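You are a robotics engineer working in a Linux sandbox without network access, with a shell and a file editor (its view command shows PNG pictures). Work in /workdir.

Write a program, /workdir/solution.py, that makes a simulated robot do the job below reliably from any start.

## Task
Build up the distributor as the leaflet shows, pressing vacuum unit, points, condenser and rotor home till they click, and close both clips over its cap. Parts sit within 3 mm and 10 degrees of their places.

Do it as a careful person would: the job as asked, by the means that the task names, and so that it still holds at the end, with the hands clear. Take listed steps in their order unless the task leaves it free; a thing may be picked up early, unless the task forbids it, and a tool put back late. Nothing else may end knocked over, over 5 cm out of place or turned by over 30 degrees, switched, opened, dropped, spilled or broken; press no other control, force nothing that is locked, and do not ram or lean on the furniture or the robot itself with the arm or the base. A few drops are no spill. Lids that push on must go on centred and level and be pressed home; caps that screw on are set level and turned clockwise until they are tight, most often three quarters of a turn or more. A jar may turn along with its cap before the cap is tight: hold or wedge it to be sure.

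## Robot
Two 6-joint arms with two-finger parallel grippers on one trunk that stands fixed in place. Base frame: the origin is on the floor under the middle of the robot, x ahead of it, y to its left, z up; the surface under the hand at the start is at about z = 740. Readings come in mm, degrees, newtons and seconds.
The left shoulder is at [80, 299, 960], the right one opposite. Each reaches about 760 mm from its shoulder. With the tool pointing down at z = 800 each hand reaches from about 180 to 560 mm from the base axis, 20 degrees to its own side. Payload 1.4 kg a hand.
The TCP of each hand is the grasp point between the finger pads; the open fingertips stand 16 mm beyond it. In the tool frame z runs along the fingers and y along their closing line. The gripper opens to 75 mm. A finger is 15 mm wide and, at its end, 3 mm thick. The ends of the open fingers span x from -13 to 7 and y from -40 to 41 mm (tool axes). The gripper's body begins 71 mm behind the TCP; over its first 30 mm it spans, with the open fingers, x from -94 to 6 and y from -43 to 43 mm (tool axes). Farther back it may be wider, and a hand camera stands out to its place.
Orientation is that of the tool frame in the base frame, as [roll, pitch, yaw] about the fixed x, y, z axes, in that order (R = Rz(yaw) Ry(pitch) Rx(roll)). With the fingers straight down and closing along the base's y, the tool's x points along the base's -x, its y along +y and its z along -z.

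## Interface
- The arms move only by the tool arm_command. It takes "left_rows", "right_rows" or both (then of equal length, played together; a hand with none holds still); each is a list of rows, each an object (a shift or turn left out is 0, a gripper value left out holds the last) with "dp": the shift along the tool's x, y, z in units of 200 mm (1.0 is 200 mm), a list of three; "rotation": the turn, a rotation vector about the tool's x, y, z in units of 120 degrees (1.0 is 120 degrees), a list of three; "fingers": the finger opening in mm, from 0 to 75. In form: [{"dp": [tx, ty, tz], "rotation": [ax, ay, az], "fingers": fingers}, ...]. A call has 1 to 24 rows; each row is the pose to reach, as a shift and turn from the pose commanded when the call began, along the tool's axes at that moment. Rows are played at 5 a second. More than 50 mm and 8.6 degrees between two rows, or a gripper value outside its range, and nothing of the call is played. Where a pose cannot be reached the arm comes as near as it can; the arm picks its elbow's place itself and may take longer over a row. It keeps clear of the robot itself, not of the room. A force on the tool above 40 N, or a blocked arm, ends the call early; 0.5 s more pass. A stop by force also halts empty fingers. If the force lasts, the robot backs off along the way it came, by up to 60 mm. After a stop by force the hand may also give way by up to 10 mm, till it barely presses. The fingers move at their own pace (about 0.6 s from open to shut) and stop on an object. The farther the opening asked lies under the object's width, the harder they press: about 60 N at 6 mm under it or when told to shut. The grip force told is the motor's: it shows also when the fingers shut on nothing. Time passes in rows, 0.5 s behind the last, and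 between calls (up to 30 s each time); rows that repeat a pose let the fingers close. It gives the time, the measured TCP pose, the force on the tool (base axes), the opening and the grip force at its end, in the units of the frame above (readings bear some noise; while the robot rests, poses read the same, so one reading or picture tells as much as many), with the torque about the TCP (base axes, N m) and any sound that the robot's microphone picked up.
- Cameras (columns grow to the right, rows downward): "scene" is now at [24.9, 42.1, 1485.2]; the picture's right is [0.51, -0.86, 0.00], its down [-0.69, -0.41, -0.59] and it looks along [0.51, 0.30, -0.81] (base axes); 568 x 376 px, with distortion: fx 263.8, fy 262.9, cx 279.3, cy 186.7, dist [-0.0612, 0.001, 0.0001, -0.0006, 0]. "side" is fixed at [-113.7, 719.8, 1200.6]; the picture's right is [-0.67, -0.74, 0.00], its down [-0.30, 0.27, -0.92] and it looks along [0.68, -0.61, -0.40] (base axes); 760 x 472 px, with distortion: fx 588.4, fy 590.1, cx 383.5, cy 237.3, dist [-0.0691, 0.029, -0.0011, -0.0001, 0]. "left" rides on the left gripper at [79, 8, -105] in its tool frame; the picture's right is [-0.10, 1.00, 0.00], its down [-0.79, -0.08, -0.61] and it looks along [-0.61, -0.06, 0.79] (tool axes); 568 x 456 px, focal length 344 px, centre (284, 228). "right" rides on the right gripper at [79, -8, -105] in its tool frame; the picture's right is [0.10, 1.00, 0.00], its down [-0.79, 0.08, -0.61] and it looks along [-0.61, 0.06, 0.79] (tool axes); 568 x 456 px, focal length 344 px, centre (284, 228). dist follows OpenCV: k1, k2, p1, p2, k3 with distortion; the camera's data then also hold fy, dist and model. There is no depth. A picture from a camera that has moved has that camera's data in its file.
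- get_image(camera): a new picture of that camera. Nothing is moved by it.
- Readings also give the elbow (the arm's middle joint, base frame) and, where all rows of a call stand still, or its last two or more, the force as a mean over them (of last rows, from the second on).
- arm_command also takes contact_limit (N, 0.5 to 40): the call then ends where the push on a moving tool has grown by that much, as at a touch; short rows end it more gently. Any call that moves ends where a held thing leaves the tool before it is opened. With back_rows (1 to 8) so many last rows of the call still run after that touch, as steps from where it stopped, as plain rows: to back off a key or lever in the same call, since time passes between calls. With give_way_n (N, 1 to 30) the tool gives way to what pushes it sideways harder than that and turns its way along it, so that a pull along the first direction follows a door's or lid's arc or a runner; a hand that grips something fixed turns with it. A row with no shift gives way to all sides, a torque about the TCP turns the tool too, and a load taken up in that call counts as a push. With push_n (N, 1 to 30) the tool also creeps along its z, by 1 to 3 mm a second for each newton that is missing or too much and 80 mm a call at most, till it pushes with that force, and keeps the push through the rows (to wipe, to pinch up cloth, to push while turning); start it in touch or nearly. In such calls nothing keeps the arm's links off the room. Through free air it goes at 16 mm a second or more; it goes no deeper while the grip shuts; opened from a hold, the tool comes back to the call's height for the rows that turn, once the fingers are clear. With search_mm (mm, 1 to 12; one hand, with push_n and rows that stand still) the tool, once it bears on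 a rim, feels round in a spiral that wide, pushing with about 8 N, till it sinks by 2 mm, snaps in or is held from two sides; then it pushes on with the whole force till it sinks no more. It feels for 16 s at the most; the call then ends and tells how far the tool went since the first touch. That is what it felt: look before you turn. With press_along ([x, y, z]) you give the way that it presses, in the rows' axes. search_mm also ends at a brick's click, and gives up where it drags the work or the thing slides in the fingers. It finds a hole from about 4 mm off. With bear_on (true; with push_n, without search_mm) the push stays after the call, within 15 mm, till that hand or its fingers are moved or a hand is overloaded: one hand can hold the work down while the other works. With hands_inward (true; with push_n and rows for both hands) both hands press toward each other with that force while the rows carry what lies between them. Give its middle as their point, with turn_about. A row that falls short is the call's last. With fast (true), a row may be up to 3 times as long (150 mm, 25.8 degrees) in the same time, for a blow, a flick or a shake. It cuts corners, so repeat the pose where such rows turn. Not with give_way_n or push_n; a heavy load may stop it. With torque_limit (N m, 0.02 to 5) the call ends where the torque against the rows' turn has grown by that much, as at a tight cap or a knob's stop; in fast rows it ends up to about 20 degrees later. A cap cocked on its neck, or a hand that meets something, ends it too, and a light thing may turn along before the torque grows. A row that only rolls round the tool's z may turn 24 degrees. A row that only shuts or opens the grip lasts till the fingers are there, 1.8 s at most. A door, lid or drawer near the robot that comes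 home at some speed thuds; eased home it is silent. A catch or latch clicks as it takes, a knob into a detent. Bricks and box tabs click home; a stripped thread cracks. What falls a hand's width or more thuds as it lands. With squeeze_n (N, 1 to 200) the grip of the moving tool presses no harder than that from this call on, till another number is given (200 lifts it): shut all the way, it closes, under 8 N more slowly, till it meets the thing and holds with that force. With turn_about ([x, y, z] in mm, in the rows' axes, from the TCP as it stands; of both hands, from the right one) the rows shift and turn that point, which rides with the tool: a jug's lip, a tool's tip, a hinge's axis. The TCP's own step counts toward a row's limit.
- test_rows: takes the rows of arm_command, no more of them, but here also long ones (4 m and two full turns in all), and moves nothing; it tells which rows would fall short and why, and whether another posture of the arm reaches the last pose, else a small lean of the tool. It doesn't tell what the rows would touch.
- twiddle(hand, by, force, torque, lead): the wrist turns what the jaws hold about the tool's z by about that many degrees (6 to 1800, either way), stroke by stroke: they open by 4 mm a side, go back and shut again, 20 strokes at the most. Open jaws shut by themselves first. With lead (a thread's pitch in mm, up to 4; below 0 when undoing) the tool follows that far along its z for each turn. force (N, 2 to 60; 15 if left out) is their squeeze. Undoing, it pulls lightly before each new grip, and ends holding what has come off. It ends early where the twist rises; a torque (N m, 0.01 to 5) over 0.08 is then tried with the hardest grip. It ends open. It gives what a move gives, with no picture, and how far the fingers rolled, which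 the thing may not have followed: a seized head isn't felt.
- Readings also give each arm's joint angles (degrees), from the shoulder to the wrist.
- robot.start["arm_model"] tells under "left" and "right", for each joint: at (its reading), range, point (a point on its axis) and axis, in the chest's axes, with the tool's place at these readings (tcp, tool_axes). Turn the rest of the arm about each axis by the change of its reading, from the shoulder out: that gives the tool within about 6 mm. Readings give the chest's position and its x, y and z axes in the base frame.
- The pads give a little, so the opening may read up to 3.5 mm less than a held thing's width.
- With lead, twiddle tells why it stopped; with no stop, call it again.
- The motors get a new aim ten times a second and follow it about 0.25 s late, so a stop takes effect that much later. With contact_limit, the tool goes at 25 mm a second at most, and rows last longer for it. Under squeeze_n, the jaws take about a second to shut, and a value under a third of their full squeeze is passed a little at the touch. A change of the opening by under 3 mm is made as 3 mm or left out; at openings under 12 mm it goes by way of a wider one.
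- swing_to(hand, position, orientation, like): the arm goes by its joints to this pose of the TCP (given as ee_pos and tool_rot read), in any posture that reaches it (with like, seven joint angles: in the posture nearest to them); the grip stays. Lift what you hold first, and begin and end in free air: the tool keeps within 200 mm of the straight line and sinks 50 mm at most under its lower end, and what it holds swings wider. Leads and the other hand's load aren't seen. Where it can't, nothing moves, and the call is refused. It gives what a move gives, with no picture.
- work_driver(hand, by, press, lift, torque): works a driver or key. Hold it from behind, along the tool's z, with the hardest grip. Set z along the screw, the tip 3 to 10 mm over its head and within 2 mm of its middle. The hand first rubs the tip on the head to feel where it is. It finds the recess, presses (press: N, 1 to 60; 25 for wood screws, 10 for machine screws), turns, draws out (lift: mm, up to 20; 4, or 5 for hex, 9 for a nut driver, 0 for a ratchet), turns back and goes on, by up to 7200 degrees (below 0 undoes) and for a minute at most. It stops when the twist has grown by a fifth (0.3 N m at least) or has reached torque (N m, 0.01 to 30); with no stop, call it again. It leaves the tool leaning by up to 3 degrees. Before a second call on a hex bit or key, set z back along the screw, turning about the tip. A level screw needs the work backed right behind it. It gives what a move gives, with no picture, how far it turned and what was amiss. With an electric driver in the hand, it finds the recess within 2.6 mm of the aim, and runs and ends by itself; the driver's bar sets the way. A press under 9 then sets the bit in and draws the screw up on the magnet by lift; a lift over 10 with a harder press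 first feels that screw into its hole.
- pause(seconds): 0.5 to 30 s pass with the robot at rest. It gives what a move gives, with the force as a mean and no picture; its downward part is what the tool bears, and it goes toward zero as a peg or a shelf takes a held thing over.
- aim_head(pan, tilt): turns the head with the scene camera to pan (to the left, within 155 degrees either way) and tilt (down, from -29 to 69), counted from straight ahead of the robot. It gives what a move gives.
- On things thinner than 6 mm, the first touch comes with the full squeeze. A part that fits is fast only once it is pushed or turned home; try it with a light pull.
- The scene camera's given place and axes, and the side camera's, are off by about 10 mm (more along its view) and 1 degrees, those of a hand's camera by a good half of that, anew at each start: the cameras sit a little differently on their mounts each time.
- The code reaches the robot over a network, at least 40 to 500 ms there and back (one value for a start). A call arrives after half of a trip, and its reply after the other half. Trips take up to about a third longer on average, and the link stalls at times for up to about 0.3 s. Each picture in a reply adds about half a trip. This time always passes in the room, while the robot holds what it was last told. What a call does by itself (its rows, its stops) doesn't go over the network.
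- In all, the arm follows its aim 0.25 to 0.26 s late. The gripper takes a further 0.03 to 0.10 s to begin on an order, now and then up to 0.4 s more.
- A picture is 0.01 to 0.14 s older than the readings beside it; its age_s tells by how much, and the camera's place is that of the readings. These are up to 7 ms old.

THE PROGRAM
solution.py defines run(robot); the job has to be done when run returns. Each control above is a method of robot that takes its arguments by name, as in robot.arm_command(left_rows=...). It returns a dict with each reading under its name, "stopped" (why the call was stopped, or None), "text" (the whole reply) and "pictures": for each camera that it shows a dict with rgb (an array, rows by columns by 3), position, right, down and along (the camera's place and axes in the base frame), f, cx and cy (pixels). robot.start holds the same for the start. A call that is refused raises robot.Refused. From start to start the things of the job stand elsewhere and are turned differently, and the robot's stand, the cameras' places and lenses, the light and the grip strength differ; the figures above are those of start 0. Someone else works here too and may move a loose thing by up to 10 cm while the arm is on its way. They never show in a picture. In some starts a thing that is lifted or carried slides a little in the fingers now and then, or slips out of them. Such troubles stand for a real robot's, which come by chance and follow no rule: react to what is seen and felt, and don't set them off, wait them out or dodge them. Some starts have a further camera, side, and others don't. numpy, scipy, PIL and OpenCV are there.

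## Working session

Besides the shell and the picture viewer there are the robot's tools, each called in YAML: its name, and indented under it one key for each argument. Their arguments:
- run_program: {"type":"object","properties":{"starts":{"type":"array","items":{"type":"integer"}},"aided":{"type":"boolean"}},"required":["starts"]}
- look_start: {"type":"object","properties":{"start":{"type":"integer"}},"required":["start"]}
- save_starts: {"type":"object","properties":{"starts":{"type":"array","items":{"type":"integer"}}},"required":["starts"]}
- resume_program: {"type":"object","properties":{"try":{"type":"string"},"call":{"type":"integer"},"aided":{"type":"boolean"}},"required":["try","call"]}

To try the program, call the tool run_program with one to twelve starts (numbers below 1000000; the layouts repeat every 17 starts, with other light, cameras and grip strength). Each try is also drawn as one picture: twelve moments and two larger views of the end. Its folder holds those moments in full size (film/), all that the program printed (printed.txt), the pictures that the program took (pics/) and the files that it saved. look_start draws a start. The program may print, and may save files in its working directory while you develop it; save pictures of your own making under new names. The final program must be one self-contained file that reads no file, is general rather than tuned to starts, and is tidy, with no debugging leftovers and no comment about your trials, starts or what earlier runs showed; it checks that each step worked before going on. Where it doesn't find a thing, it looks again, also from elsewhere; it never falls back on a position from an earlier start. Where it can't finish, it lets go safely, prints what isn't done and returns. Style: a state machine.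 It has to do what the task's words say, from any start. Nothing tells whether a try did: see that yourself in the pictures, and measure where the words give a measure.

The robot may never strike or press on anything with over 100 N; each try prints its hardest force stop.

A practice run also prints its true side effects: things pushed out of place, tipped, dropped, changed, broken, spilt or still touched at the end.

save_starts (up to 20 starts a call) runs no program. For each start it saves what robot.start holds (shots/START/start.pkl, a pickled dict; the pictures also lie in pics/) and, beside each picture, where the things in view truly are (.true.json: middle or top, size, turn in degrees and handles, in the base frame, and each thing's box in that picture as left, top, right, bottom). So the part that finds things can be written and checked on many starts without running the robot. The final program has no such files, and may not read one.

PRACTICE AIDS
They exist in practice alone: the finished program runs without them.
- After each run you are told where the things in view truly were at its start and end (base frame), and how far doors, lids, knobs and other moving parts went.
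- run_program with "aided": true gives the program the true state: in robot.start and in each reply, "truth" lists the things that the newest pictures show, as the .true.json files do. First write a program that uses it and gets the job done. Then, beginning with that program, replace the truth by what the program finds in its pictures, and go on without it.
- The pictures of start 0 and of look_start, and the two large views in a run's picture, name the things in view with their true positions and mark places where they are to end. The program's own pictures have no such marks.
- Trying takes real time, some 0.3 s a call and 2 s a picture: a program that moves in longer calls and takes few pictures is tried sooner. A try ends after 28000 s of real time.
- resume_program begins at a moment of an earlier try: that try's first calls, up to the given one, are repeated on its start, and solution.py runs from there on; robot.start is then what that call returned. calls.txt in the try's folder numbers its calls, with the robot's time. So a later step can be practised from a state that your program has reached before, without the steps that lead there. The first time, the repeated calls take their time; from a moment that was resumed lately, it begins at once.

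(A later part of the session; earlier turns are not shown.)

```bash
cd /workdir && cat src/c_fit.py src/d_arm.py
```

```text
# ----------------------------------------------------------------------------------------------
# Fitting meshes to pictures
# ----------------------------------------------------------------------------------------------


# Colours against the bench's wood, as logarithms: red over green, blue over green, brightness.
# Each row has a material, its share of that material, the mean and the spread.
SHADES = [
    (BENCH, 0.66, -0.00, 0.02, -0.04, 0.028, 0.039, 0.121),
    (BENCH, 0.34, 0.04, -0.03, -0.34, 0.028, 0.039, 0.229),
    (ALLOY, 0.78, -0.12, 0.20, 0.01, 0.028, 0.039, 0.269),
    (ALLOY, 0.22, -0.01, 0.04, -0.33, 0.028, 0.046, 0.156),
    (BLUE, 0.58, -0.25, 0.42, -0.51, 0.032, 0.039, 0.285),
    (BLUE, 0.42, -0.25, 0.40, -0.70, 0.163, 0.182, 0.460),
    (STEEL, 0.52, -0.11, 0.21, -0.02, 0.028, 0.039, 0.317),
    (STEEL, 0.29, 0.04, -0.04, -0.45, 0.028, 0.039, 0.194),
    (STEEL, 0.19, -0.03, 0.09, -0.32, 0.028, 0.048, 0.304),
    (STEEL, 0.15, 0.00, 0.08, -1.30, 0.060, 0.080, 0.400),
    (DARK, 0.58, -0.16, 0.26, -0.64, 0.030, 0.039, 0.316),
    (DARK, 0.42, -0.01, 0.06, -1.11, 0.054, 0.088, 0.398),
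    (BRASS, 0.43, 0.13, -0.37, -0.55, 0.042, 0.058, 0.160),
    (BRASS, 0.35, 0.04, -0.21, -0.30, 0.043, 0.069, 0.167),
    (BRASS, 0.23, -0.05, -0.05, 0.12, 0.028, 0.077, 0.176),
    (RED, 1.00, 0.54, 0.04, -0.50, 0.190, 0.066, 0.313),
    (ORANGE, 0.60, 0.23, -0.14, -0.23, 0.113, 0.124, 0.198),
    (ORANGE, 0.40, 0.49, -0.32, -0.84, 0.047, 0.068, 0.153),
    (MAROON, 0.69, 0.26, -0.00, -1.07, 0.055, 0.078, 0.208),
    (MAROON, 0.31, 0.09, 0.13, -0.66, 0.083, 0.063, 0.311),
    (BLACK, 0.53, -0.14, 0.25, -1.37, 0.050, 0.053, 0.549),
    (BLACK, 0.47, 0.02, 0.03, -0.86, 0.044, 0.080, 0.481),
    (BEECH, 0.67, 0.08, -0.15, -0.41, 0.040, 0.082, 0.199),
    (BEECH, 0.33, 0.07, -0.16, -0.09, 0.043, 0.085, 0.183),
    (PAPER, 1.00, -0.15, 0.30, 0.24, 0.030, 0.039, 0.121),
]
SHADE_LOW, SHADE_STEP, SHADE_COUNT = np.array([-0.8, -0.9, -2.8]), np.array([0.03, 0.035, 0.1]), (64, 64, 36)


def evidence_table():
    """For each colour and material: from -1 where the colour speaks against it to 1 where for it."""
    colours = SHADE_LOW + SHADE_STEP * np.indices(SHADE_COUNT).reshape(3, -1).T
    density = np.full((len(colours), PAPER + 1), 0.01)
    for material, share, *numbers in SHADES:
        mean, spread = np.reshape(numbers, (2, 3))
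        density[:, material] += share / spread.prod() / (1 + np.sum(((colours - mean) / spread) ** 2, axis=1) / 8) ** 5.5
    odds = density / np.maximum(density[:, :1], density.max(axis=1, keepdims=True) / 12)
    odds[:, BENCH] = density[:, BENCH] / density[:, 1:].max(axis=1)
    return np.clip(np.log(odds) / 2, -1, 1).astype(np.float32)


EVIDENCE = evidence_table()


class Picture:
    """A hand camera's picture with its gradients and colours."""

    def __init__(self, data):
        rgb = np.asarray(data["rgb"], np.uint8)
        self.focal, self.centre = float(data["f"]), np.array([data["cx"], data["cy"]], float) - 0.5
        self.size = np.array(rgb.shape[1::-1])
        axes = np.array([data["right"], data["down"], data["along"]]).T
        self.frame = pose(Rotation.from_matrix(axes).as_matrix(), data["position"])
        self.rgb = cv2.GaussianBlur(rgb.astype(np.float32), (0, 0), 0.6)
        self.dx = cv2.Scharr(self.rgb, cv2.CV_32F, 1, 0, scale=1 / 32)
        self.dy = cv2.Scharr(self.rgb, cv2.CV_32F, 0, 1, scale=1 / 32)
        self.shades = np.clip(np.rint((self.colours() - SHADE_LOW) / SHADE_STEP), 0, np.array(SHADE_COUNT) - 1)
        self.shades = np.ravel_multi_index(self.shades.astype(int).transpose(2, 0, 1), SHADE_COUNT)

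    def colours(self):
        some = self.rgb[::4, ::4].reshape(-1, 3) + 1
        red, blue = some[:, 0] / some[:, 1], some[:, 2] / some[:, 1]
        wood = some[(red > 1.05) & (red < 1.45) & (blue > 0.5) & (blue < 0.88) & (some[:, 1] > 60)]
        usual = np.array([180, 150, 105])
        logs = np.log(self.rgb * (usual / np.median(np.vstack([wood, usual]), axis=0)) + 8) - np.log(usual + 8)
        return logs @ np.array([[1, 0, 1 / 3], [-1, -1, 1 / 3], [0, 1, 1 / 3]])

    def evidence(self, pixels, materials):
        """How much the colours at the pixels speak for the materials."""
        x, y = np.moveaxis(np.clip(np.rint(pixels), 0, self.size - 1).astype(int), -1, 0)
        return EVIDENCE[self.shades[y, x], materials]

    def project(self, points):
        """Pixels of points in the camera's axes."""
        return points[..., :2] / np.maximum(points[..., 2:], 1.0) * self.focal + self.centre

    def rays(self, pixels):
        flat = (np.asarray(pixels, float) - self.centre) / self.focal
        return np.concatenate([flat, np.ones_like(flat[..., :1])], axis=-1)

    def holds(self, pixels, border=3):
        return np.all((pixels >= border) & (pixels <= self.size - 1 - border), axis=-1)

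    def edge_strength(self, pixels, normals):
        """How clearly an edge runs through the pixels (n x m x 2) across the normals (n x 2)."""
        dx, dy = sample(self.dx, pixels), sample(self.dy, pixels)
        nx, ny = normals[:, 0, None, None], normals[:, 1, None, None]
        across = np.sqrt(np.mean((dx * nx + dy * ny) ** 2, axis=2))
        along = np.sqrt(np.mean((dx * ny - dy * nx) ** 2, axis=2))
        level = sample(self.rgb, pixels).mean(axis=2)
        return np.maximum(across - along, 0) / (0.035 * level + 2.5)


def sample(image, pixels):
    pixels = np.asarray(pixels, np.float32)
    return cv2.remap(image, pixels[..., 0], pixels[..., 1], cv2.INTER_LINEAR, borderMode=cv2.BORDER_REPLICATE)


class Scenery:
    """The triangles that face a camera, ready to be hit by its rays."""

    def __init__(self, picture, bodies):
        corners, normals, owner, material = [], [], [], []
        for index, (mesh, frame) in enumerate(bodies):
            triangles = carry(frame, mesh.points)[mesh.faces]
            turned = mesh.normals @ frame[:3, :3].T
            keep = (np.sum(turned * triangles[:, 0], axis=1) < -1e-3) & (triangles[:, :, 2].min(axis=1) > 5)
            corners.append(triangles[keep])
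            normals.append(turned[keep])
            material.append(mesh.material[keep])
            owner.append(np.full(keep.sum(), index))
        corners, normals = np.vstack(corners), np.vstack(normals)
        self.picture = picture
        self.normals = np.vstack([normals, np.zeros(3)])
        self.owner, self.material = np.concatenate(owner + [[-1]]), np.concatenate(material + [[-1]])
        pixels = picture.project(corners)
        self.low, self.high = pixels.min(axis=1), pixels.max(axis=1)
        self.walls = np.cross(np.roll(corners, -1, axis=1), corners)
        self.nearness = normals / np.sum(normals * corners[:, 0], axis=1, keepdims=True)

    def hit(self, pixels):
        """The nearest triangle at each pixel (-1 for none), its depth, and whether the first body is there."""
        face, depth, first = np.full(len(pixels), -1), np.full(len(pixels), 1e5), np.zeros(len(pixels), bool)
        rays = self.picture.rays(pixels)
        tiles = np.floor(pixels / 48).astype(int) @ [1, 1000]
        for tile in np.unique(tiles):
            these = np.nonzero(tiles == tile)[0]
            near = np.nonzero(np.all((self.high >= pixels[these].min(axis=0))
                                     & (self.low <= pixels[these].max(axis=0)), axis=1))[0]
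            if len(near):
                ray = rays[these]
                inside = (ray @ self.walls[near, 0].T >= 0) & (ray @ self.walls[near, 1].T >= 0)
                nearness = (ray @ self.nearness[near].T) * (inside & (ray @ self.walls[near, 2].T >= 0))
                best = nearness.max(axis=1)
                face[these] = np.where(best > 0, near[nearness.argmax(axis=1)], -1)
                depth[these] = 1 / np.maximum(best, 1e-5)
                first[these] = np.any(nearness[:, self.owner[near] == 0] > 0, axis=1)
        return face, depth, first


class Outline:
    """Points on the edges of a mesh that a picture ought to show."""

    def __init__(self, picture, mesh, frame, others=(), spacing=3.0):
        points = carry(frame, mesh.points)
        facing = np.sum(mesh.normals @ frame[:3, :3].T * points[mesh.faces[:, 0]], axis=1) < 0
        fronts = facing[mesh.edge_faces].sum(axis=1)
        edges = mesh.edges[(fronts == 1) | (mesh.sharp & (fronts == 2))]
        edges = edges[points[edges, 2].min(axis=1) > 20]
        span = picture.project(points[edges[:, 1]]) - picture.project(points[edges[:, 0]])
        length = np.linalg.norm(span, axis=1) + 1e-9
        count = np.clip(np.ceil(length / spacing), 1, 200).astype(int)
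        which = np.repeat(np.arange(len(edges)), count)
        share = ((np.arange(len(which)) - (np.cumsum(count) - count)[which] + 0.5) / count[which])[:, None]
        local = mesh.points[edges[which, 0]] * (1 - share) + mesh.points[edges[which, 1]] * share
        seen = carry(frame, local)
        pixels = picture.project(seen)
        normals = (span[:, ::-1] * [1, -1] / length[:, None])[which]
        scenery = Scenery(picture, [(mesh, frame), *others])
        face, depth, _ = scenery.hit(np.vstack([pixels, pixels + 0.4 * normals, pixels - 0.4 * normals]))
        (_, one, two), (middle, first, second) = face.reshape(3, -1), depth.reshape(3, -1)
        differ = ((scenery.material[one] != scenery.material[two]) | (np.abs(first - second) > 4)
                  | (np.sum(scenery.normals[one] * scenery.normals[two], axis=1) < cos(25)))
        own = (scenery.owner[one] == 0) | (scenery.owner[two] == 0)
        keep = differ & own & (middle > seen[:, 2] - 0.3) & picture.holds(pixels)
        self.local, self.pixels, self.normals = local[keep], pixels[keep], normals[keep]
        self.length = (length / count)[which][keep]
        self.sides = np.stack([scenery.material[one], scenery.material[two]], 1)[keep]


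def pixel_slopes(picture, frame, local, normals):
    """How far edge points move across their edges for each of the six numbers of a step."""
    seen = carry(frame, local)
    across = np.column_stack([normals, -np.sum(normals * seen[:, :2], axis=1) / seen[:, 2]])
    across = (across * picture.focal / seen[:, 2:]) @ frame[:3, :3]
    return np.hstack([across, np.cross(local, across) * DEG])


def edge_peaks(picture, outline, reach):
    """The places and clearness of the edges that lie across each outline point."""
    offsets = np.arange(-reach - 0.5, reach + 0.75, 0.5)
    strength = picture.edge_strength(outline.pixels[:, None] + offsets[None, :, None] * outline.normals[:, None],
                                     outline.normals)
    strength = cv2.GaussianBlur(strength, (3, 1), 0)
    before, here, after = strength[:, :-2], strength[:, 1:-1], strength[:, 2:]
    peak = (here > before) & (here >= after)
    places = offsets[1:-1] + 0.25 * (after - before) / np.maximum(2 * here - before - after, 1e-6) * peak
    return places, peak * here ** 2 / (here ** 2 + 0.6)


def match_edges(places, clearness, moved, width):
    """Each point's distance to its likeliest edge and the trust in that edge."""
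    odds = clearness * np.exp(-0.5 * ((places - moved[:, None]) / width) ** 2)
    total = odds.sum(axis=1) + 1e-9
    return (odds * places).sum(axis=1) / total - moved, total / (total + 0.35)


class Painting:
    """The materials that a picture ought to show on a mesh, and the bench close round it."""

    def __init__(self, picture, mesh, frame, others=(), count=500):
        corners = picture.project(carry(frame, mesh.points))
        low, high = corners.min(axis=0), corners.max(axis=0)
        pace = max(math.sqrt(np.prod(high - low) / count), 1.0)
        grid = np.stack(np.meshgrid(*[np.arange(a - 2 * pace, b + 2 * pace, pace)
                                      for a, b in zip(low, high)]), axis=-1)
        pixels = grid.reshape(-1, 2)
        scenery = Scenery(picture, [(mesh, frame), *others])
        face, _, whole = scenery.hit(pixels)
        own, inside = scenery.owner[face] == 0, picture.holds(pixels, 0)
        near = cv2.dilate(own.reshape(grid.shape[:2]).astype(np.uint8), np.ones((5, 5), np.uint8)).ravel() > 0
        keep = inside & (own | (near & (face < 0)))
        self.pixels, self.own = pixels[keep], own[keep]
        self.materials = np.where(own, scenery.material[face], BENCH)[keep]
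        self.shown = self.own.sum() / max(whole.sum(), 1)

    def agreement(self, picture, offsets=np.zeros((1, 2))):
        """How well the picture's colours agree, at most 1, with the painting moved by each offset."""
        weights = np.where(self.own, 0.65 / max(self.own.sum(), 1), 0.35 / max((~self.own).sum(), 1))
        return picture.evidence(self.pixels + offsets[:, None], self.materials) @ weights / max(weights.sum(), 0.1)


class Fit:
    """A mesh laid on a picture, starting from a guess in the camera's axes and its covariance."""

    def __init__(self, picture, mesh, guess, doubt, others=()):
        self.picture, self.mesh, self.guess, self.doubt, self.others = picture, mesh, guess, doubt, others
        self.frame, self.grip, self.support, self.colour, self.shown = guess, np.zeros((6, 6)), 0.0, -1.0, 0.0

    @property
    def score(self):
        return self.support + 0.5 * self.colour

    @property
    def plausible(self):
        return self.support > 0.3 and self.score > 0.44

    @property
    def convincing(self):
        return self.support > 0.36 and self.score > 0.68 and self.shown > 0.7

    def slide(self):
        """Moves the mesh across the picture to where the colours agree best."""
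        slopes = pixel_slopes(self.picture, self.frame, np.tile(self.mesh.middle, (2, 1)), np.eye(2))
        spread = slopes @ self.doubt @ slopes.T + 0.1 * np.eye(2)
        reach = np.minimum(3 * np.sqrt(np.diag(spread)), 70)
        painting = Painting(self.picture, self.mesh, self.frame, self.others)
        best = np.zeros(2)
        for span in (reach, reach / 6):
            offsets = best + np.stack(np.meshgrid(*np.linspace(-span, span, 15).T), axis=-1).reshape(-1, 2)
            agreement = painting.agreement(self.picture, offsets)
            index = np.argmax(agreement - 0.004 * np.sum(offsets @ np.linalg.inv(spread) * offsets, axis=1))
            best, self.colour, self.shown = offsets[index], float(agreement[index]), painting.shown
        self.frame = self.frame @ step_pose(self.doubt @ slopes.T @ np.linalg.solve(spread, best))
        return self

    def turned(self, angle):
        """A new fit that starts from this one, turned about the mesh's z."""
        turn = pose(rz(angle))
        back = adjoint(inv(turn))
        fit = Fit(self.picture, self.mesh, self.guess @ turn, back @ self.doubt @ back.T, self.others)
        fit.frame = self.frame @ turn
        return fit

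    def held_back(self):
        """The further step that the edges would have asked for without the guess."""
        pull = np.linalg.solve(self.doubt, step_between(self.guess, self.frame))
        return np.linalg.solve(self.grip + 1e-3 * np.eye(6), pull)
< truncated lines 277-292 >
...r _ in range(6):
                miss, trust = match_edges(places, clearness, slopes @ step, width)
                weighted = slopes.T * (trust * outline.length / (10 * width ** 2))
                self.grip = weighted @ slopes
                step += np.linalg.solve(self.grip + prior, weighted @ miss - prior @ (step + so_far))
            self.frame = self.frame @ step_pose(step)
            self.support = float(trust @ outline.length / outline.length.sum())
        painting = Painting(self.picture, self.mesh, self.frame, self.others)
        self.colour, self.shown = float(painting.agreement(self.picture)[0]), painting.shown
        return self


class FingerFit(Fit):
    """The fingers laid on the picture of their own camera, by their dark silhouette."""

    def outline(self):
        outline = Outline(self.picture, self.mesh, self.frame, spacing=4)
        keep = (outline.sides.min(axis=1) < 0) & (outline.local[:, 2] > -46)
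        vars(outline).update({name: values[keep] for name, values in vars(outline).items()})
        return outline

    def slide(self):
        outline = self.outline()
        outward = (np.where(outline.sides[:, :1] < 0, 2.5, -2.5) * outline.normals)[:, None]
        shifts = np.array(list(itertools.product(np.arange(-15, 15.1, 1.5), repeat=3)))
        pixels = self.picture.project(carry(self.frame, outline.local[:, None] + shifts))
        light = np.log(self.picture.rgb.mean(axis=2) + 8)
        contrast = np.clip(sample(light, pixels + outward) - sample(light, pixels - outward), -0.3, 0.5)
        self.frame = self.frame @ shift(*shifts[contrast.mean(axis=0).argmax()])
        return self
# ----------------------------------------------------------------------------------------------
# The arms: kinematics, and moves that allow for soft joints with friction
# ----------------------------------------------------------------------------------------------

JOINT_LOW = np.array([-148, -88, 22, -88, 2, -118.0])
JOINT_HIGH = np.array([173, 118, 175, 88, 178, 118.0])
STIFFNESS = np.array([80, 80, 80, 10, 10, 10]) * DEG
FRICTION = np.array([0.32, 0.7, 0.32, 0.27, 0.35, 0.3])
BACKLASH = 0.1
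FOREARM, FOREARM_ANGLE = math.hypot(245, 60), heading((245, 60))

# An arm's errors: the shift of its foot, its joints' zeros, their sag per metre of lever, and the
# step from the wrist's nominal tool to the fingers.
ERRORS_MEAN = np.array([0] * 9 + [0, 1.5, 0.3, 4.5, 4.5, 0] + [-1.9, 0, -1.8, 0, 0, 0])
ERRORS_SPREAD = np.array([9, 9, 6] + [1.5, 1.5, 1.5, 2.5, 2, 2] + [0.01, 0.8, 0.8, 2.5, 3, 0.01]
                         + [1, 1, 1.5, 0.2, 0.2, 0.2])


class Setback(Exception):
    """A step did not go as planned."""


def link_frames(side, joints):
    """The frames of the six joints and of the tool."""
    frames = [pose(rz(-side * joints[0]), (60, 300 * side, 960))]
    for link in ((ry(joints[1]), (20, 0, 0)), (ry(joints[2] - 90), (0, 0, 264)), (ry(joints[3] - 90), (245, 0, 60)),
                 (rx(side * (joints[4] - 90)), (0, 0, -74)), (rz(side * joints[5]),), (DOWN, (-44, 0, -166.3))):
        frames.append(frames[-1] @ pose(*link))
    return np.array(frames)


def joint_axes(side, frames):
    return frames[range(6), :3, [2, 1, 1, 1, 0, 2]] * np.array([-side, 1, 1, 1, side, side])[:, None]


def joint_slopes(side, frames, frame):
    """The step that a frame on the hand takes, in its own axes, per degree of each joint."""
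    axes = joint_axes(side, frames)
    shifts = np.cross(axes, frame[:3, 3] - frames[:6, :3, 3]) * DEG
    return np.hstack([shifts @ frame[:3, :3], axes @ frame[:3, :3]]).T


def levers(side, joints):
    """The lever of the hand's weight about each joint, in metres."""
    frames = link_frames(side, joints)
    reach, axes = carry(frames[6], (-34, 0, -100)) - frames[:6, :3, 3], joint_axes(side, frames)
    return (reach[:, 0] * axes[:, 1] - reach[:, 1] * axes[:, 0]) / 1000


def nominal_joints(side, tool):
    """The joint angles for a tool pose, or None where it is out of reach."""
    wrist = carry(tool, (-44, 0, -166.3)) - (60, 300 * side, 960)
    turn = rz(-heading(wrist)) @ tool[:3, :3] @ DOWN
    pitch, roll = heading((turn[2, 2], turn[0, 2])), -math.asin(min(max(turn[1, 2], -1), 1)) / DEG
    out, up = math.hypot(*wrist[:2]) - 20 + 74 * sin(pitch), wrist[2] + 74 * cos(pitch)
    straight = (out ** 2 + up ** 2 - 264 ** 2 - FOREARM ** 2) / (2 * 264 * FOREARM)
    if abs(straight) > 1:
        return None
    bend = math.acos(straight) / DEG
    shoulder = heading((up, out)) - heading((264 + FOREARM * straight, FOREARM * sin(bend)))
    elbow = bend + FOREARM_ANGLE
    return np.array([-side * heading(wrist), shoulder, elbow, wrap(pitch - shoulder - elbow + 180),
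                     90 + side * roll, side * heading((turn[1, 1], turn[1, 0]))])


def joint_room(joints):
    """How many degrees the joint nearest to its limit has left."""
    return -1.0 if joints is None else float(np.minimum(joints - JOINT_LOW, JOINT_HIGH - joints).min())


def nominal_mount(side):
    along = unit([-0.6092, -0.0597 * side, 0.7907])
    down = unit(np.cross(along, [-0.0975 * side, 0.9952, 0]))
    return pose(np.array([np.cross(down, along), down, along]).T, (79.3, 7.7 * side, -104.8))


class Link:
    """The line to the robot: keeps the newest readings and counts the clicks heard."""

    def __init__(self, robot):
        self.robot, self.readings, self.clicks = robot, robot.start, 0

    def call(self, control, **arguments):
        try:
            self.readings = getattr(self.robot, control)(**arguments)
        except self.robot.Refused as refusal:
            raise Setback(f"{control} was refused: {refusal}") from None
        return self.listen(self.readings)

    def listen(self, reply):
        self.clicks += any(sound in str(reply.get("heard")) for sound in ("snap", "click"))
        return reply

    def picture(self, camera):
        return Picture(self.listen(self.robot.get_image(camera=camera))["pictures"][camera])


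class Arm:
    """One arm. Joint angles are those that it reads; poses are the true ones, as far as known."""

    def __init__(self, link, name):
        self.link, self.name, self.side = link, name, 1 if name == "left" else -1
        self.foot = np.array([60, 300 * self.side, TABLE])
        self.errors = ERRORS_MEAN.copy()
        self.mount = nominal_mount(self.side)
        self.lead, self.drift, self.slack = np.array([FRICTION, -FRICTION]), np.zeros(6), np.zeros(6)
        self.aim, self.aim_known = self.joints, False
        self.load, self.tweak = None, np.eye(4)

    def reading(self, key):
        return self.link.readings[f"{self.name}_{key}"]

    @property
    def joints(self):
        turn = Rotation.from_euler("xyz", self.reading("tool_rot"), degrees=True).as_matrix()
        joints = np.delete(self.reading("joint angles"), 2)
        frames = link_frames(self.side, joints)
        slopes = joint_slopes(self.side, frames, frames[6])
        miss = step_between(frames[6], pose(turn, self.reading("ee_pos")))
        trust = slopes.T * [0.2, 0.2, 0.2, 1, 1, 1]
        return joints + np.linalg.solve(trust @ slopes + np.eye(6), trust @ miss) + self.slack

    @property
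    def opening(self):
        return self.reading("opening")

    @property
    def force(self):
        return np.array(self.link.readings.get(f"{self.name}_mean force", self.reading("wrist_force")))

    @property
    def tool(self):
        return self.tool_at(self.joints) @ self.tweak

    def true_frames(self, joints):
        frames = link_frames(self.side, joints + self.errors[3:9] + self.errors[9:15] * levers(self.side, joints))
        frames[:, :3, 3] += self.errors[:3]
        frames[6] = frames[6] @ step_pose(self.errors[15:])
        return frames

    def tool_at(self, joints):
        return self.true_frames(joints)[6]

    def camera_slopes(self, joints):
        """The camera's pose, and the step that it takes for each of the arm's errors."""
        frames = self.true_frames(joints)
        camera = frames[6] @ self.mount
        slopes = joint_slopes(self.side, frames, camera)
        return camera, np.hstack([np.vstack([camera[:3, :3].T, np.zeros((3, 3))]), slopes,
                                  slopes * levers(self.side, joints), adjoint(inv(self.mount))])

    def joints_for(self, tool):
        """The joint angles that truly put the tool there, or None."""
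        bare = shift(*-self.errors[:3]) @ tool @ inv(step_pose(self.errors[15:]))
        joints = nominal_joints(self.side, bare)
        if joints is None:
            return None
        joints -= self.errors[3:9]
        return joints - self.errors[9:15] * levers(self.side, joints)

    def reach(self, tool):
        joints = self.joints_for(tool @ inv(self.tweak))
        if joint_room(joints) < 0:
            raise Setback(f"the {self.name} arm cannot reach a pose")
        return joints

    def strain(self, force, point):
        """How far the joints must be aimed beyond their places to press with a force at a point."""
        slopes = joint_slopes(self.side, self.true_frames(self.joints), pose(at=point))
        return slopes[:3].T @ force / (1000 * DEG * STIFFNESS)

    def burden(self):
        """The strain that carries the load."""
        if self.load is None:
            return np.zeros(6)
        return self.strain(self.load.kind.weight * UP, carry(self.tool, self.load.middle))

    def play(self, aims, fingers=None, **options):
        """Aims the joints at these angles in turn, five a second."""
        steps, last, self.drift = [], self.aim, np.zeros(6)
        for aim in aims:
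            aim = np.clip(aim, JOINT_LOW - [0, 0, 4, 0, 0, 0], JOINT_HIGH)
            way = step_between(link_frames(self.side, last)[6], link_frames(self.side, aim)[6])
            count = math.ceil(max(norm(way[:3]) / 44, norm(way[3:]) / 8, 0.5))
            steps += list(np.linspace(last, aim, count + 1)[1:])
            last = aim
        self.take_up_slack(steps)
        for first in range(0, len(steps), 24):
            start = link_frames(self.side, self.aim)[6]
            ways = [step_between(start, link_frames(self.side, aim)[6]) for aim in steps[first:first + 24]]
            rows = [{"dp": (way[:3] / 200).tolist(), "rotation": (way[3:] / 120).tolist()} for way in ways]
            if fingers is not None:
                rows[0]["fingers"] = float(fingers)
            reply = self.link.call("arm_command", **{f"{self.name}_rows": rows}, **options)
            self.aim = steps[first + len(rows) - 1]
            if reply["stopped"] or "out of reach" in reply["text"]:
                self.aim, self.aim_known = self.joints, False
                raise Setback(f"the {self.name} arm was stopped: {reply['stopped'] or 'out of reach'}")

    def take_up_slack(self, aims):
        """Follows the backlash of the first joint, the one that no weight holds to one side."""
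        link, drag = self.joints[0], FRICTION[0] - BACKLASH
        motor = link - self.slack[0]
        for aim in aims:
            motor = np.clip(motor, aim[0] - drag, aim[0] + drag)
            link = np.clip(link, motor - BACKLASH, motor + BACKLASH)
        self.slack[0] = link - motor

    def swing(self, joints):
        """Goes to these joint angles through free air, which also makes the aim known."""
        tool = link_frames(self.side, joints)[6]
        angles = Rotation.from_matrix(tool[:3, :3]).as_euler("xyz", degrees=True)
        self.take_up_slack([joints])
        reply = self.link.call("swing_to", hand=self.name, position=tool[:3, 3].tolist(),
                               orientation=angles.tolist(), like=np.insert(joints, 2, 0).tolist())
        self.aim_known = not reply["stopped"]
        self.aim = joints if self.aim_known else self.joints

    def set_fingers(self, opening, **options):
        self.play([self.aim] * 4, fingers=min(max(opening, 0), 75), **options)

    def line(self, goal, pace):
        """Joint angles along a straight line to a tool pose, at so many millimetres a row."""
        start = self.tool
        way = step_between(start, goal)
        count = math.ceil(max(norm(way[:3]), 3 * norm(way[3:]), 0.01) / pace)
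        return [self.reach(blend(start, goal, k / count)) for k in range(1, count + 1)]

    def follow(self, path, load=0, free=True):
        """Goes along joint angles, aiming each joint ahead by as much as friction holds it back."""
        start, strain = self.joints, self.burden() + load
        lag = self.aim - start - self.burden()
        leads = np.where(self.drift == [[1], [-1]], lag, self.lead)
        lead, ways, place, aims = np.clip(lag, leads[1], leads[0]), np.zeros(6), start, []
        for index, joints in enumerate(path):
            ahead = path[min(index + 3, len(path) - 1)] - place
            ways = np.where(np.abs(ahead) > 0.06, np.sign(ahead), ways)
            lead = np.select([ways > 0, ways < 0], leads, lead)
            if not aims:
                rows = math.ceil(np.abs(start + lead + strain - self.aim).max() / 0.4)
                aims += list(np.linspace(self.aim, start + lead + strain, min(rows, 6) + 1)[1:])
            aims.append(joints + lead + strain)
            place = joints
        self.play(aims)
        if free:
            lag = self.aim - self.joints - strain
            self.drift = ways * (ways * (self.joints - start) > 0.1) * (np.abs(lag) < FRICTION + 1)
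            self.lead += 0.2 * (self.drift == [[1], [-1]]) * (lag - self.lead)

    def bear(self, joints, forces, point):
        """Eases the aim over to press with one force after the other, at these joint angles."""
        aims = [self.aim]
        for force in forces:
            strain = self.strain(force, point)
            aim = joints + strain + np.clip(2 * strain, self.lead[1], self.lead[0]) + self.burden()
            aims += list(np.linspace(aims[-1], aim, min(math.ceil(np.abs(aim - aims[-1]).max() / 0.8), 6) + 2)[1:])
        self.play(aims[1:])

    def go(self, corners):
        """Goes briskly from one set of joint angles to the next, and slows down toward the last."""
        path, self.drift = [self.joints], np.zeros(6)
        for corner in corners:
            way = step_between(self.tool_at(path[-1]), self.tool_at(corner))
            count = math.ceil(max(norm(way[:3]) / 28, norm(way[3:]) / 6.5, np.abs(corner - path[-1]).max() / 6) - 0.02)
            path += list(np.linspace(path[-1], corner, count + 1)[1:])
        if len(path) > 1:
            self.follow(path[1:-1] + [path[-2] + share * (path[-1] - path[-2]) for share in (0.6, 0.85, 1)], free=False)

    def glide(self, goal, pace=1.5, free=True):
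        self.follow(self.line(goal, pace), free=free)

    def settle(self, goal, tolerance):
        """Glides to a pose, and again while the readings show the fingertips too far from it."""
        for _ in range(4):
            self.glide(goal)
            if norm(carry(self.tool - goal, (0, 0, 10))) < tolerance:
                break
```

```bash
cd /workdir && sed -n 272,298p src/c_fit.py; cat src/e_world.py
```

```text
    def held_back(self):
        """The further step that the edges would have asked for without the guess."""
        pull = np.linalg.solve(self.doubt, step_between(self.guess, self.frame))
        return np.linalg.solve(self.grip + 1e-3 * np.eye(6), pull)

    def outline(self):
        return Outline(self.picture, self.mesh, self.frame, self.others)

    def settle(self, widths=(2.5, 1.6, 1.1, 0.8)):
        """Draws the mesh's edges onto those of the picture. The grip tells how firmly they hold it."""
        prior = np.linalg.inv(self.doubt)
        for width in widths:
            outline = self.outline()
            if len(outline.pixels) < 8:
                self.support = 0.0
                return self
            places, clearness = edge_peaks(self.picture, outline, max(3, 2.5 * width))
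            slopes = pixel_slopes(self.picture, self.frame, outline.local, outline.normals)
            step, so_far = np.zeros(6), step_between(self.guess, self.frame)
            for _ in range(6):
                miss, trust = match_edges(places, clearness, slopes @ step, width)
                weighted = slopes.T * (trust * outline.length / (10 * width ** 2))
                self.grip = weighted @ slopes
                step += np.linalg.solve(self.grip + prior, weighted @ miss - prior @ (step + so_far))
            self.frame = self.frame @ step_pose(step)
            self.support = float(trust @ outline.length / outline.length.sum())
# ----------------------------------------------------------------------------------------------
# The map: where things are and how the arms err, adjusted to everything seen so far
# ----------------------------------------------------------------------------------------------

VIEW_NOISE = np.array([0.35, 0.35, 0.35, 0.1, 0.1, 0.1])
FIT_NOISE = np.array([0.1, 0.1, 0.1, 0.15, 0.15, 0.15])
MOUNT_SPREAD = np.array([5, 5, 5, 0.6, 0.6, 0.6])
SLIP_SPREAD = np.array([4, 0.7, 4, 4, 12, 6])
GRID_PACE = 3.0
GRID = np.stack(np.meshgrid(np.arange(150, 850, GRID_PACE), np.arange(-720, 720, GRID_PACE), [TABLE]), axis=-1)[:, :, 0]


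def doubt_about(frame, point, spread):
    """The covariance of a frame's step from spreads along and about the base's axes at a point."""
    turn = adjoint(inv(frame) @ pose(at=point)) * spread
    return turn @ turn.T


def resting_doubt(kind, frame, place, turn):
    """The covariance of a thing that lies on the bench somewhere near a frame."""
    height, tilt = (0.2, 0.15) if kind.axis is None else (2, 5)
    doubt = doubt_about(frame, carry(frame, kind.mesh.middle), [place, place, height, tilt, tilt, turn])
    if kind is SHAFT:
        doubt[5, 5] += 15 ** 2
    return doubt


class Thing:
    """A thing at one place. Once it is moved, a new one stands for it."""

    def __init__(self, kind, frame, doubt=None):
        self.kind, self.frame = kind, frame
        self.anchor(np.eye(6) if doubt is None else doubt)

    def anchor(self, doubt):
        self.prior, self.doubt = self.frame, doubt

    @property
    def middle(self):
        return carry(self.frame, self.kind.mesh.middle)

    @property
    def aloft(self):
        return carry(self.frame, self.kind.mesh.points)[:, 2].min() > TABLE + 15


class View:
    """A picture by an arm's camera, and the things that were measured in it."""

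    def __init__(self, arm, picture):
        self.arm, self.picture, self.sightings, self.noise = arm, picture, [], np.zeros(6)
        joints = arm.joints
        taken = nominal_joints(arm.side, picture.frame @ inv(nominal_mount(arm.side)))
        self.joints = joints if taken is None or np.abs(taken - joints).max() > 0.5 else (joints + taken + arm.slack) / 2
        self.hand, self.cover = hand_mesh(arm.opening), None

    @property
    def camera(self):
        return self.arm.tool_at(self.joints) @ self.arm.mount @ step_pose(self.noise)

    def shows(self, points):
        """The pixels of points, and whether they are uncovered and near enough to be made out."""
        seen = carry(inv(self.camera), points)
        pixels = self.picture.project(seen)
        near = (seen[..., 2] > 50) & (np.linalg.norm(seen, axis=-1) < 560)
        return pixels, near & self.picture.holds(pixels) & (sample(self.cover, pixels) == 0)


class World:
    def __init__(self, arms):
        self.arms, self.things, self.marks, self.views = arms, [], [], []
        self.mounts = {arm: [] for arm in arms}
        self.covariance = np.diag(np.tile(ERRORS_SPREAD, 2) ** 2)

    def find(self, kind):
        return [thing for thing in self.things if thing.kind is kind]

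    def columns(self, item):
        if item in self.arms:
            return 21 * self.arms.index(item) + np.arange(21)
        return 42 + 6 * self.marks.index(item) + np.arange(6)

    def adjust(self, rounds=1):
        """Improves the arms' errors and the places of the things by least squares."""
        for _ in range(rounds):
            size = 42 + 6 * len(self.marks)
            normal, pull, solved = np.zeros((size, size)), np.zeros(size), []
            for arm in self.arms:
                columns = self.columns(arm)
                normal[columns, columns] = 1 / ERRORS_SPREAD ** 2
                pull[columns] = (ERRORS_MEAN - arm.errors) / ERRORS_SPREAD ** 2
            for mark in self.marks:
                columns, trust = self.columns(mark), np.linalg.inv(mark.doubt)
                normal[np.ix_(columns, columns)] = trust
                pull[columns] = -trust @ step_between(mark.prior, mark.frame)
            for view in self.views:
                columns, slopes, miss, noise = self.equations(view)
                trust = np.linalg.inv(np.eye(len(miss)) + noise @ noise.T)
                if view is not self.views[-1]:
                    trust /= 1 + miss @ trust @ miss / (6 * len(miss))
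                normal[np.ix_(columns, columns)] += slopes.T @ trust @ slopes
                pull[columns] += slopes.T @ trust @ miss
                solved = columns, slopes, miss, noise.T @ trust
            self.covariance = np.linalg.inv(normal)
            step = self.covariance @ pull
            for arm in self.arms:
                arm.errors = arm.errors + step[self.columns(arm)]
            for mark in self.marks:
                mark.frame = mark.frame @ step_pose(step[self.columns(mark)])
            columns, slopes, miss, gain = solved
            self.views[-1].noise = VIEW_NOISE * (gain @ (miss - slopes @ step[columns]))

    def equations(self, view):
        camera, by_errors = view.arm.camera_slopes(view.joints)
        count = len(view.sightings)
        columns, slopes = [self.columns(view.arm)], np.zeros((6 * count, 21 + 6 * count))
        miss, noise = np.zeros(6 * count), np.zeros((6 * count, 6))
        for index, (mark, seen, beyond, weight) in enumerate(view.sightings):
            rows, expected = slice(6 * index, 6 * index + 6), inv(camera) @ mark.frame
            by_camera = -weight @ adjoint(inv(expected))
            slopes[rows, :21], slopes[rows, 21 + 6 * index:27 + 6 * index] = by_camera @ by_errors, weight
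            miss[rows], noise[rows] = weight @ (step_between(expected, seen) + beyond), by_camera * VIEW_NOISE
            columns.append(self.columns(mark))
        return np.concatenate(columns), slopes, miss, noise

    def record(self, view, thing, fit):
        """Adds what a fit tells to the map."""
        if thing not in self.marks:
            self.marks.append(thing)
        if view not in self.views:
            self.views.append(view)
        grip = np.linalg.inv(np.linalg.inv(fit.grip + 1e-6 * np.eye(6)) + np.diag(FIT_NOISE ** 2))
        if thing.kind is VACUUM:
            grip[3], grip[:, 3] = 0, 0
        values, vectors = np.linalg.eigh(grip)
        view.sightings.append((thing, fit.frame, fit.held_back(), (vectors * np.sqrt(np.maximum(values, 0))).T))
        self.adjust(3 if len(self.views) < 14 else 1)
        if view is self.views[-1]:
            view.arm.tweak = view.arm.mount @ step_pose(view.noise) @ inv(view.arm.mount)

    def slopes_to(self, arm, joints, thing):
        """How the pose that a camera sees of a thing changes with each unknown of the map."""
        camera, by_errors = arm.camera_slopes(joints)
        slopes = np.zeros((6, len(self.covariance)))
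        slopes[:, self.columns(arm)] = -adjoint(inv(thing.frame) @ camera) @ by_errors
        if thing in self.marks:
            slopes[:, self.columns(thing)] = np.eye(6)
        return slopes

    def doubt(self, view, thing):
        """The covariance of a thing's pose as the view's camera has it."""
        slopes = self.slopes_to(view.arm, view.joints, thing)
        noise = adjoint(inv(thing.frame) @ view.camera) * VIEW_NOISE
        return slopes @ self.covariance @ slopes.T + noise @ noise.T + (0 if thing in self.marks else thing.doubt)

    def screens(self, view, kind, frame, leave_out=None):
        """The hand and the things that may cover a thing in the view or stand behind it."""
        back = inv(view.camera)
        line = carry(back @ frame, kind.mesh.middle)
        bodies = [(view.hand, inv(view.arm.mount))]
        if view.arm.load not in (None, leave_out):
            bodies.append((view.arm.load.kind.mesh, inv(view.arm.mount) @ view.arm.load.frame))
        for other in self.things:
            middle = carry(back, other.middle)
            apart = angle_between(line, middle) * DEG
            if other is not leave_out and apart < 1.1 * (kind.mesh.radius / norm(line)
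                                                         + other.kind.mesh.radius / norm(middle)):
                bodies.append((other.kind.mesh, back @ other.frame))
        return bodies

    def fit(self, view, thing, slack=0.0):
        """A fit of the thing that starts where the view ought to show it, or None if it cannot."""
        frame = inv(view.camera) @ thing.frame
        middle = carry(frame, thing.kind.mesh.middle)
        margin = 0.6 * thing.kind.mesh.radius * view.picture.focal / max(middle[2], 1)
        if middle[2] < 50 or not view.picture.holds(view.picture.project(middle), -margin):
            return None
        return Fit(view.picture, thing.kind.mesh, frame, 2 * self.doubt(view, thing) + slack,
                   self.screens(view, thing.kind, thing.frame, thing))

    def track(self, view, thing):
        """Measures a known thing in a view and tells whether it was seen there."""
        fit = self.fit(view, thing)
        if fit is None or fit.slide().shown < 0.12 or not fit.settle().plausible:
            return False
        self.record(view, thing, fit)
        return True

    def track_load(self, view):
        """Measures how the load sits in the fingers and tells whether it was seen there."""
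        arm, load = view.arm, view.arm.load
        back, others = inv(arm.mount), self.screens(view, load.kind, arm.tool @ load.frame, load)
        fit = Fit(view.picture, load.kind.mesh, back @ load.prior, load.doubt, others)
        fit.frame = back @ load.frame
        wide = doubt_about(load.frame, np.zeros(3), SLIP_SPREAD)
        slipped = Fit(view.picture, load.kind.mesh, back @ load.frame, wide, others).slide().settle()
        fit = slipped if slipped.score > fit.settle().score + 0.04 else fit
        if fit.plausible:
            load.frame = arm.mount @ fit.frame
            if fit is slipped:
                load.anchor(load.doubt + wide / 4)
        self.noted(view, fit)
        return fit.plausible

    def noted(self, view, fit):
        pass

    def find_again(self, view, old):
        """Replaces a thing by what a view shows of it at its place or nearby, if anything."""
        if old.aloft and self.track(view, old):
            return old
        kind = old.kind
        self.things.remove(old)
        same = not old.aloft and self.fit(view, Thing(kind, old.frame, resting_doubt(kind, old.frame, 3, 5)))
        same = same and same.slide().settle()
        fits = [self.identify(view, kind, old.middle, kind.rests)]
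        if not any(fit and fit.convincing for fit in [same] + fits):
            self.cover(view)
            near = np.linalg.norm(GRID - old.middle, axis=2) < 140
            fits += [self.identify(view, kind, point, kind.rests) for point in self.spots(view, kind, near)]
        best = max((fit for fit in fits if fit and fit.convincing), key=lambda fit: fit.score, default=None)
        if same and same.plausible and (best is None or same.score > best.score - 0.04):
            best = same
        return best and self.add(view, kind, best)

    def turn_round(self, thing):
        """Counts a thing that looks the same both ways round as lying the other way."""
        turn = pose(rz(180))
        step = adjoint(turn)
        thing.frame, thing.prior, thing.doubt = thing.frame @ turn, thing.prior @ turn, step @ thing.doubt @ step.T
        for view in self.views:
            view.sightings = [(mark, seen @ turn, step @ beyond, weight @ step) if mark is thing
                              else (mark, seen, beyond, weight) for mark, seen, beyond, weight in view.sightings]

    def measure_mount(self, view):
        """Learns how the camera sits on the hand from where it shows the fingers."""
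        arm, found = view.arm, self.mounts[view.arm]
        nominal = nominal_mount(arm.side)
        turn = adjoint(nominal) * MOUNT_SPREAD
        fit = FingerFit(view.picture, view.hand, inv(nominal), turn @ turn.T).slide().settle()
        if fit.support > 0.4:
            found.append(step_between(nominal, inv(fit.frame)))
            arm.mount = nominal @ step_pose(np.median(found, axis=0))

    def cover(self, view):
        """Marks what the hand and the known things take up in a view."""
        back, picture = inv(view.camera), view.picture
        cover = np.zeros(picture.size[::-1], np.uint8)
        for mesh, frame in [(view.hand, inv(view.arm.mount))] + [(t.kind.mesh, back @ t.frame) for t in self.things]:
            corners = carry(frame, mesh.points)[mesh.faces]
            for triangle in np.rint(picture.project(corners[corners[:, :, 2].min(axis=1) > 5])).astype(np.int32):
                cv2.fillConvexPoly(cover, triangle, 1)
        view.cover = cv2.dilate(cover, np.ones((5, 5), np.uint8))

    def place_leaflet(self, views):
        """Finds the leaflet behind the housing by the rim of its paper."""
        self.things = [thing for thing in self.things if thing.kind is not LEAFLET]
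        rim = [((0, y, 0), (0, 0, 1)) for y in np.linspace(-200, 200, 21)]
        rim += [((0, 210 * side, z), (0, -side, 0)) for z in np.linspace(10, 130, 8) for side in (-1, 1)]
        points = np.array([np.add(point, np.multiply(inward, step)) for step in (5, -5) for point, inward in rim])
        signs, housing = np.repeat([1, -1], len(rim)), self.find(HOUSING)[0].frame
        shifts = np.array([(x, y, 0) for x in range(90, 230, 4) for y in range(-100, 101, 5)]) @ housing[:3, :3].T
        frames = [housing @ pose(rz(turn)) for turn in np.arange(-9, 9.1, 1.5)]
        scores = np.zeros((len(frames), len(shifts)))
        for view in views:
            self.cover(view)
            for score, frame in zip(scores, frames):
                pixels, free = view.shows(carry(frame, points @ ry(27).T) + shifts[:, None])
                paper = np.maximum(view.picture.evidence(pixels, PAPER), 0) * free
                score += paper @ signs
        turn, place = np.unravel_index(scores.argmax(), scores.shape)
        self.things.append(Thing(LEAFLET, shift(*shifts[place]) @ frames[turn]))

    @staticmethod
    def spots(view, kind, region):
        """The points in a region of the grid where the colours hint at a kind of thing, best first."""
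        points, size = GRID + carry(kind.rests[0], kind.mesh.middle), kind.mesh.radius / GRID_PACE
        pixels, free = view.shows(points)
        hints = np.maximum(view.picture.evidence(pixels, kind.key), 0) * (free & region)
        hints = cv2.GaussianBlur(hints.astype(np.float32), (0, 0), 0.45 * size)
        peaks = (hints == cv2.dilate(hints, np.ones((2 * int(size) + 1,) * 2, np.uint8))) & (hints > 0.12)
        return points[peaks][np.argsort(-hints[peaks])][:4]

    def identify(self, view, kind, spot, rests):
        """The best fit of a kind of thing that lies at a spot in one of these ways, or None."""
        tries, eye = [], view.camera[:3, 3]
        for rest in rests:
            height = carry(rest, kind.mesh.middle)[2] + TABLE
            x, y, _ = spot + (eye - spot) * (height - spot[2]) / (eye[2] - spot[2])
            for turn in range(0, kind.period if rest[2, 2] > 0.99 else 360, 120 if kind in (PLATE, CAP) else 22):
                frame = pose(rz(turn), (x, y, TABLE)) @ rest
                fit = self.fit(view, Thing(kind, frame, resting_doubt(kind, frame, 0.15 * kind.mesh.radius + 3, 10)))
                if fit and fit.slide().colour > 0.2 and fit.shown > 0.3:
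                    tries.append(fit)
        if kind is HOUSING:
            tries = [fit for fit in tries if (view.camera @ fit.frame)[:2, 0] @ spot[:2] > 0]
        tries = [fit.settle((3, 2, 1.3)) for fit in sorted(tries, key=lambda fit: -fit.colour)[:4]]
        return self.best_turn(kind, max(tries, key=lambda fit: fit.score)) if tries else None

    @staticmethod
    def best_turn(kind, fit):
        """Tries the turns about its axis that make a thing look nearly the same."""
        if fit.support < 0.2:
            return fit
        tries = [fit.turned(turn).settle((2, 1.3)) for turn in range(kind.lookalike, kind.period, kind.lookalike)]
        return max([fit] + tries, key=lambda fit: fit.score).settle((1.1, 0.8))

    def add(self, view, kind, fit):
        """Puts a thing that was found on the bench into the map."""
        frame = kind.lying_near(view.camera @ fit.frame)
        self.things.append(Thing(kind, frame, resting_doubt(kind, frame, 30, 20)))
        self.record(view, self.things[-1], fit)
        return self.things[-1]
```

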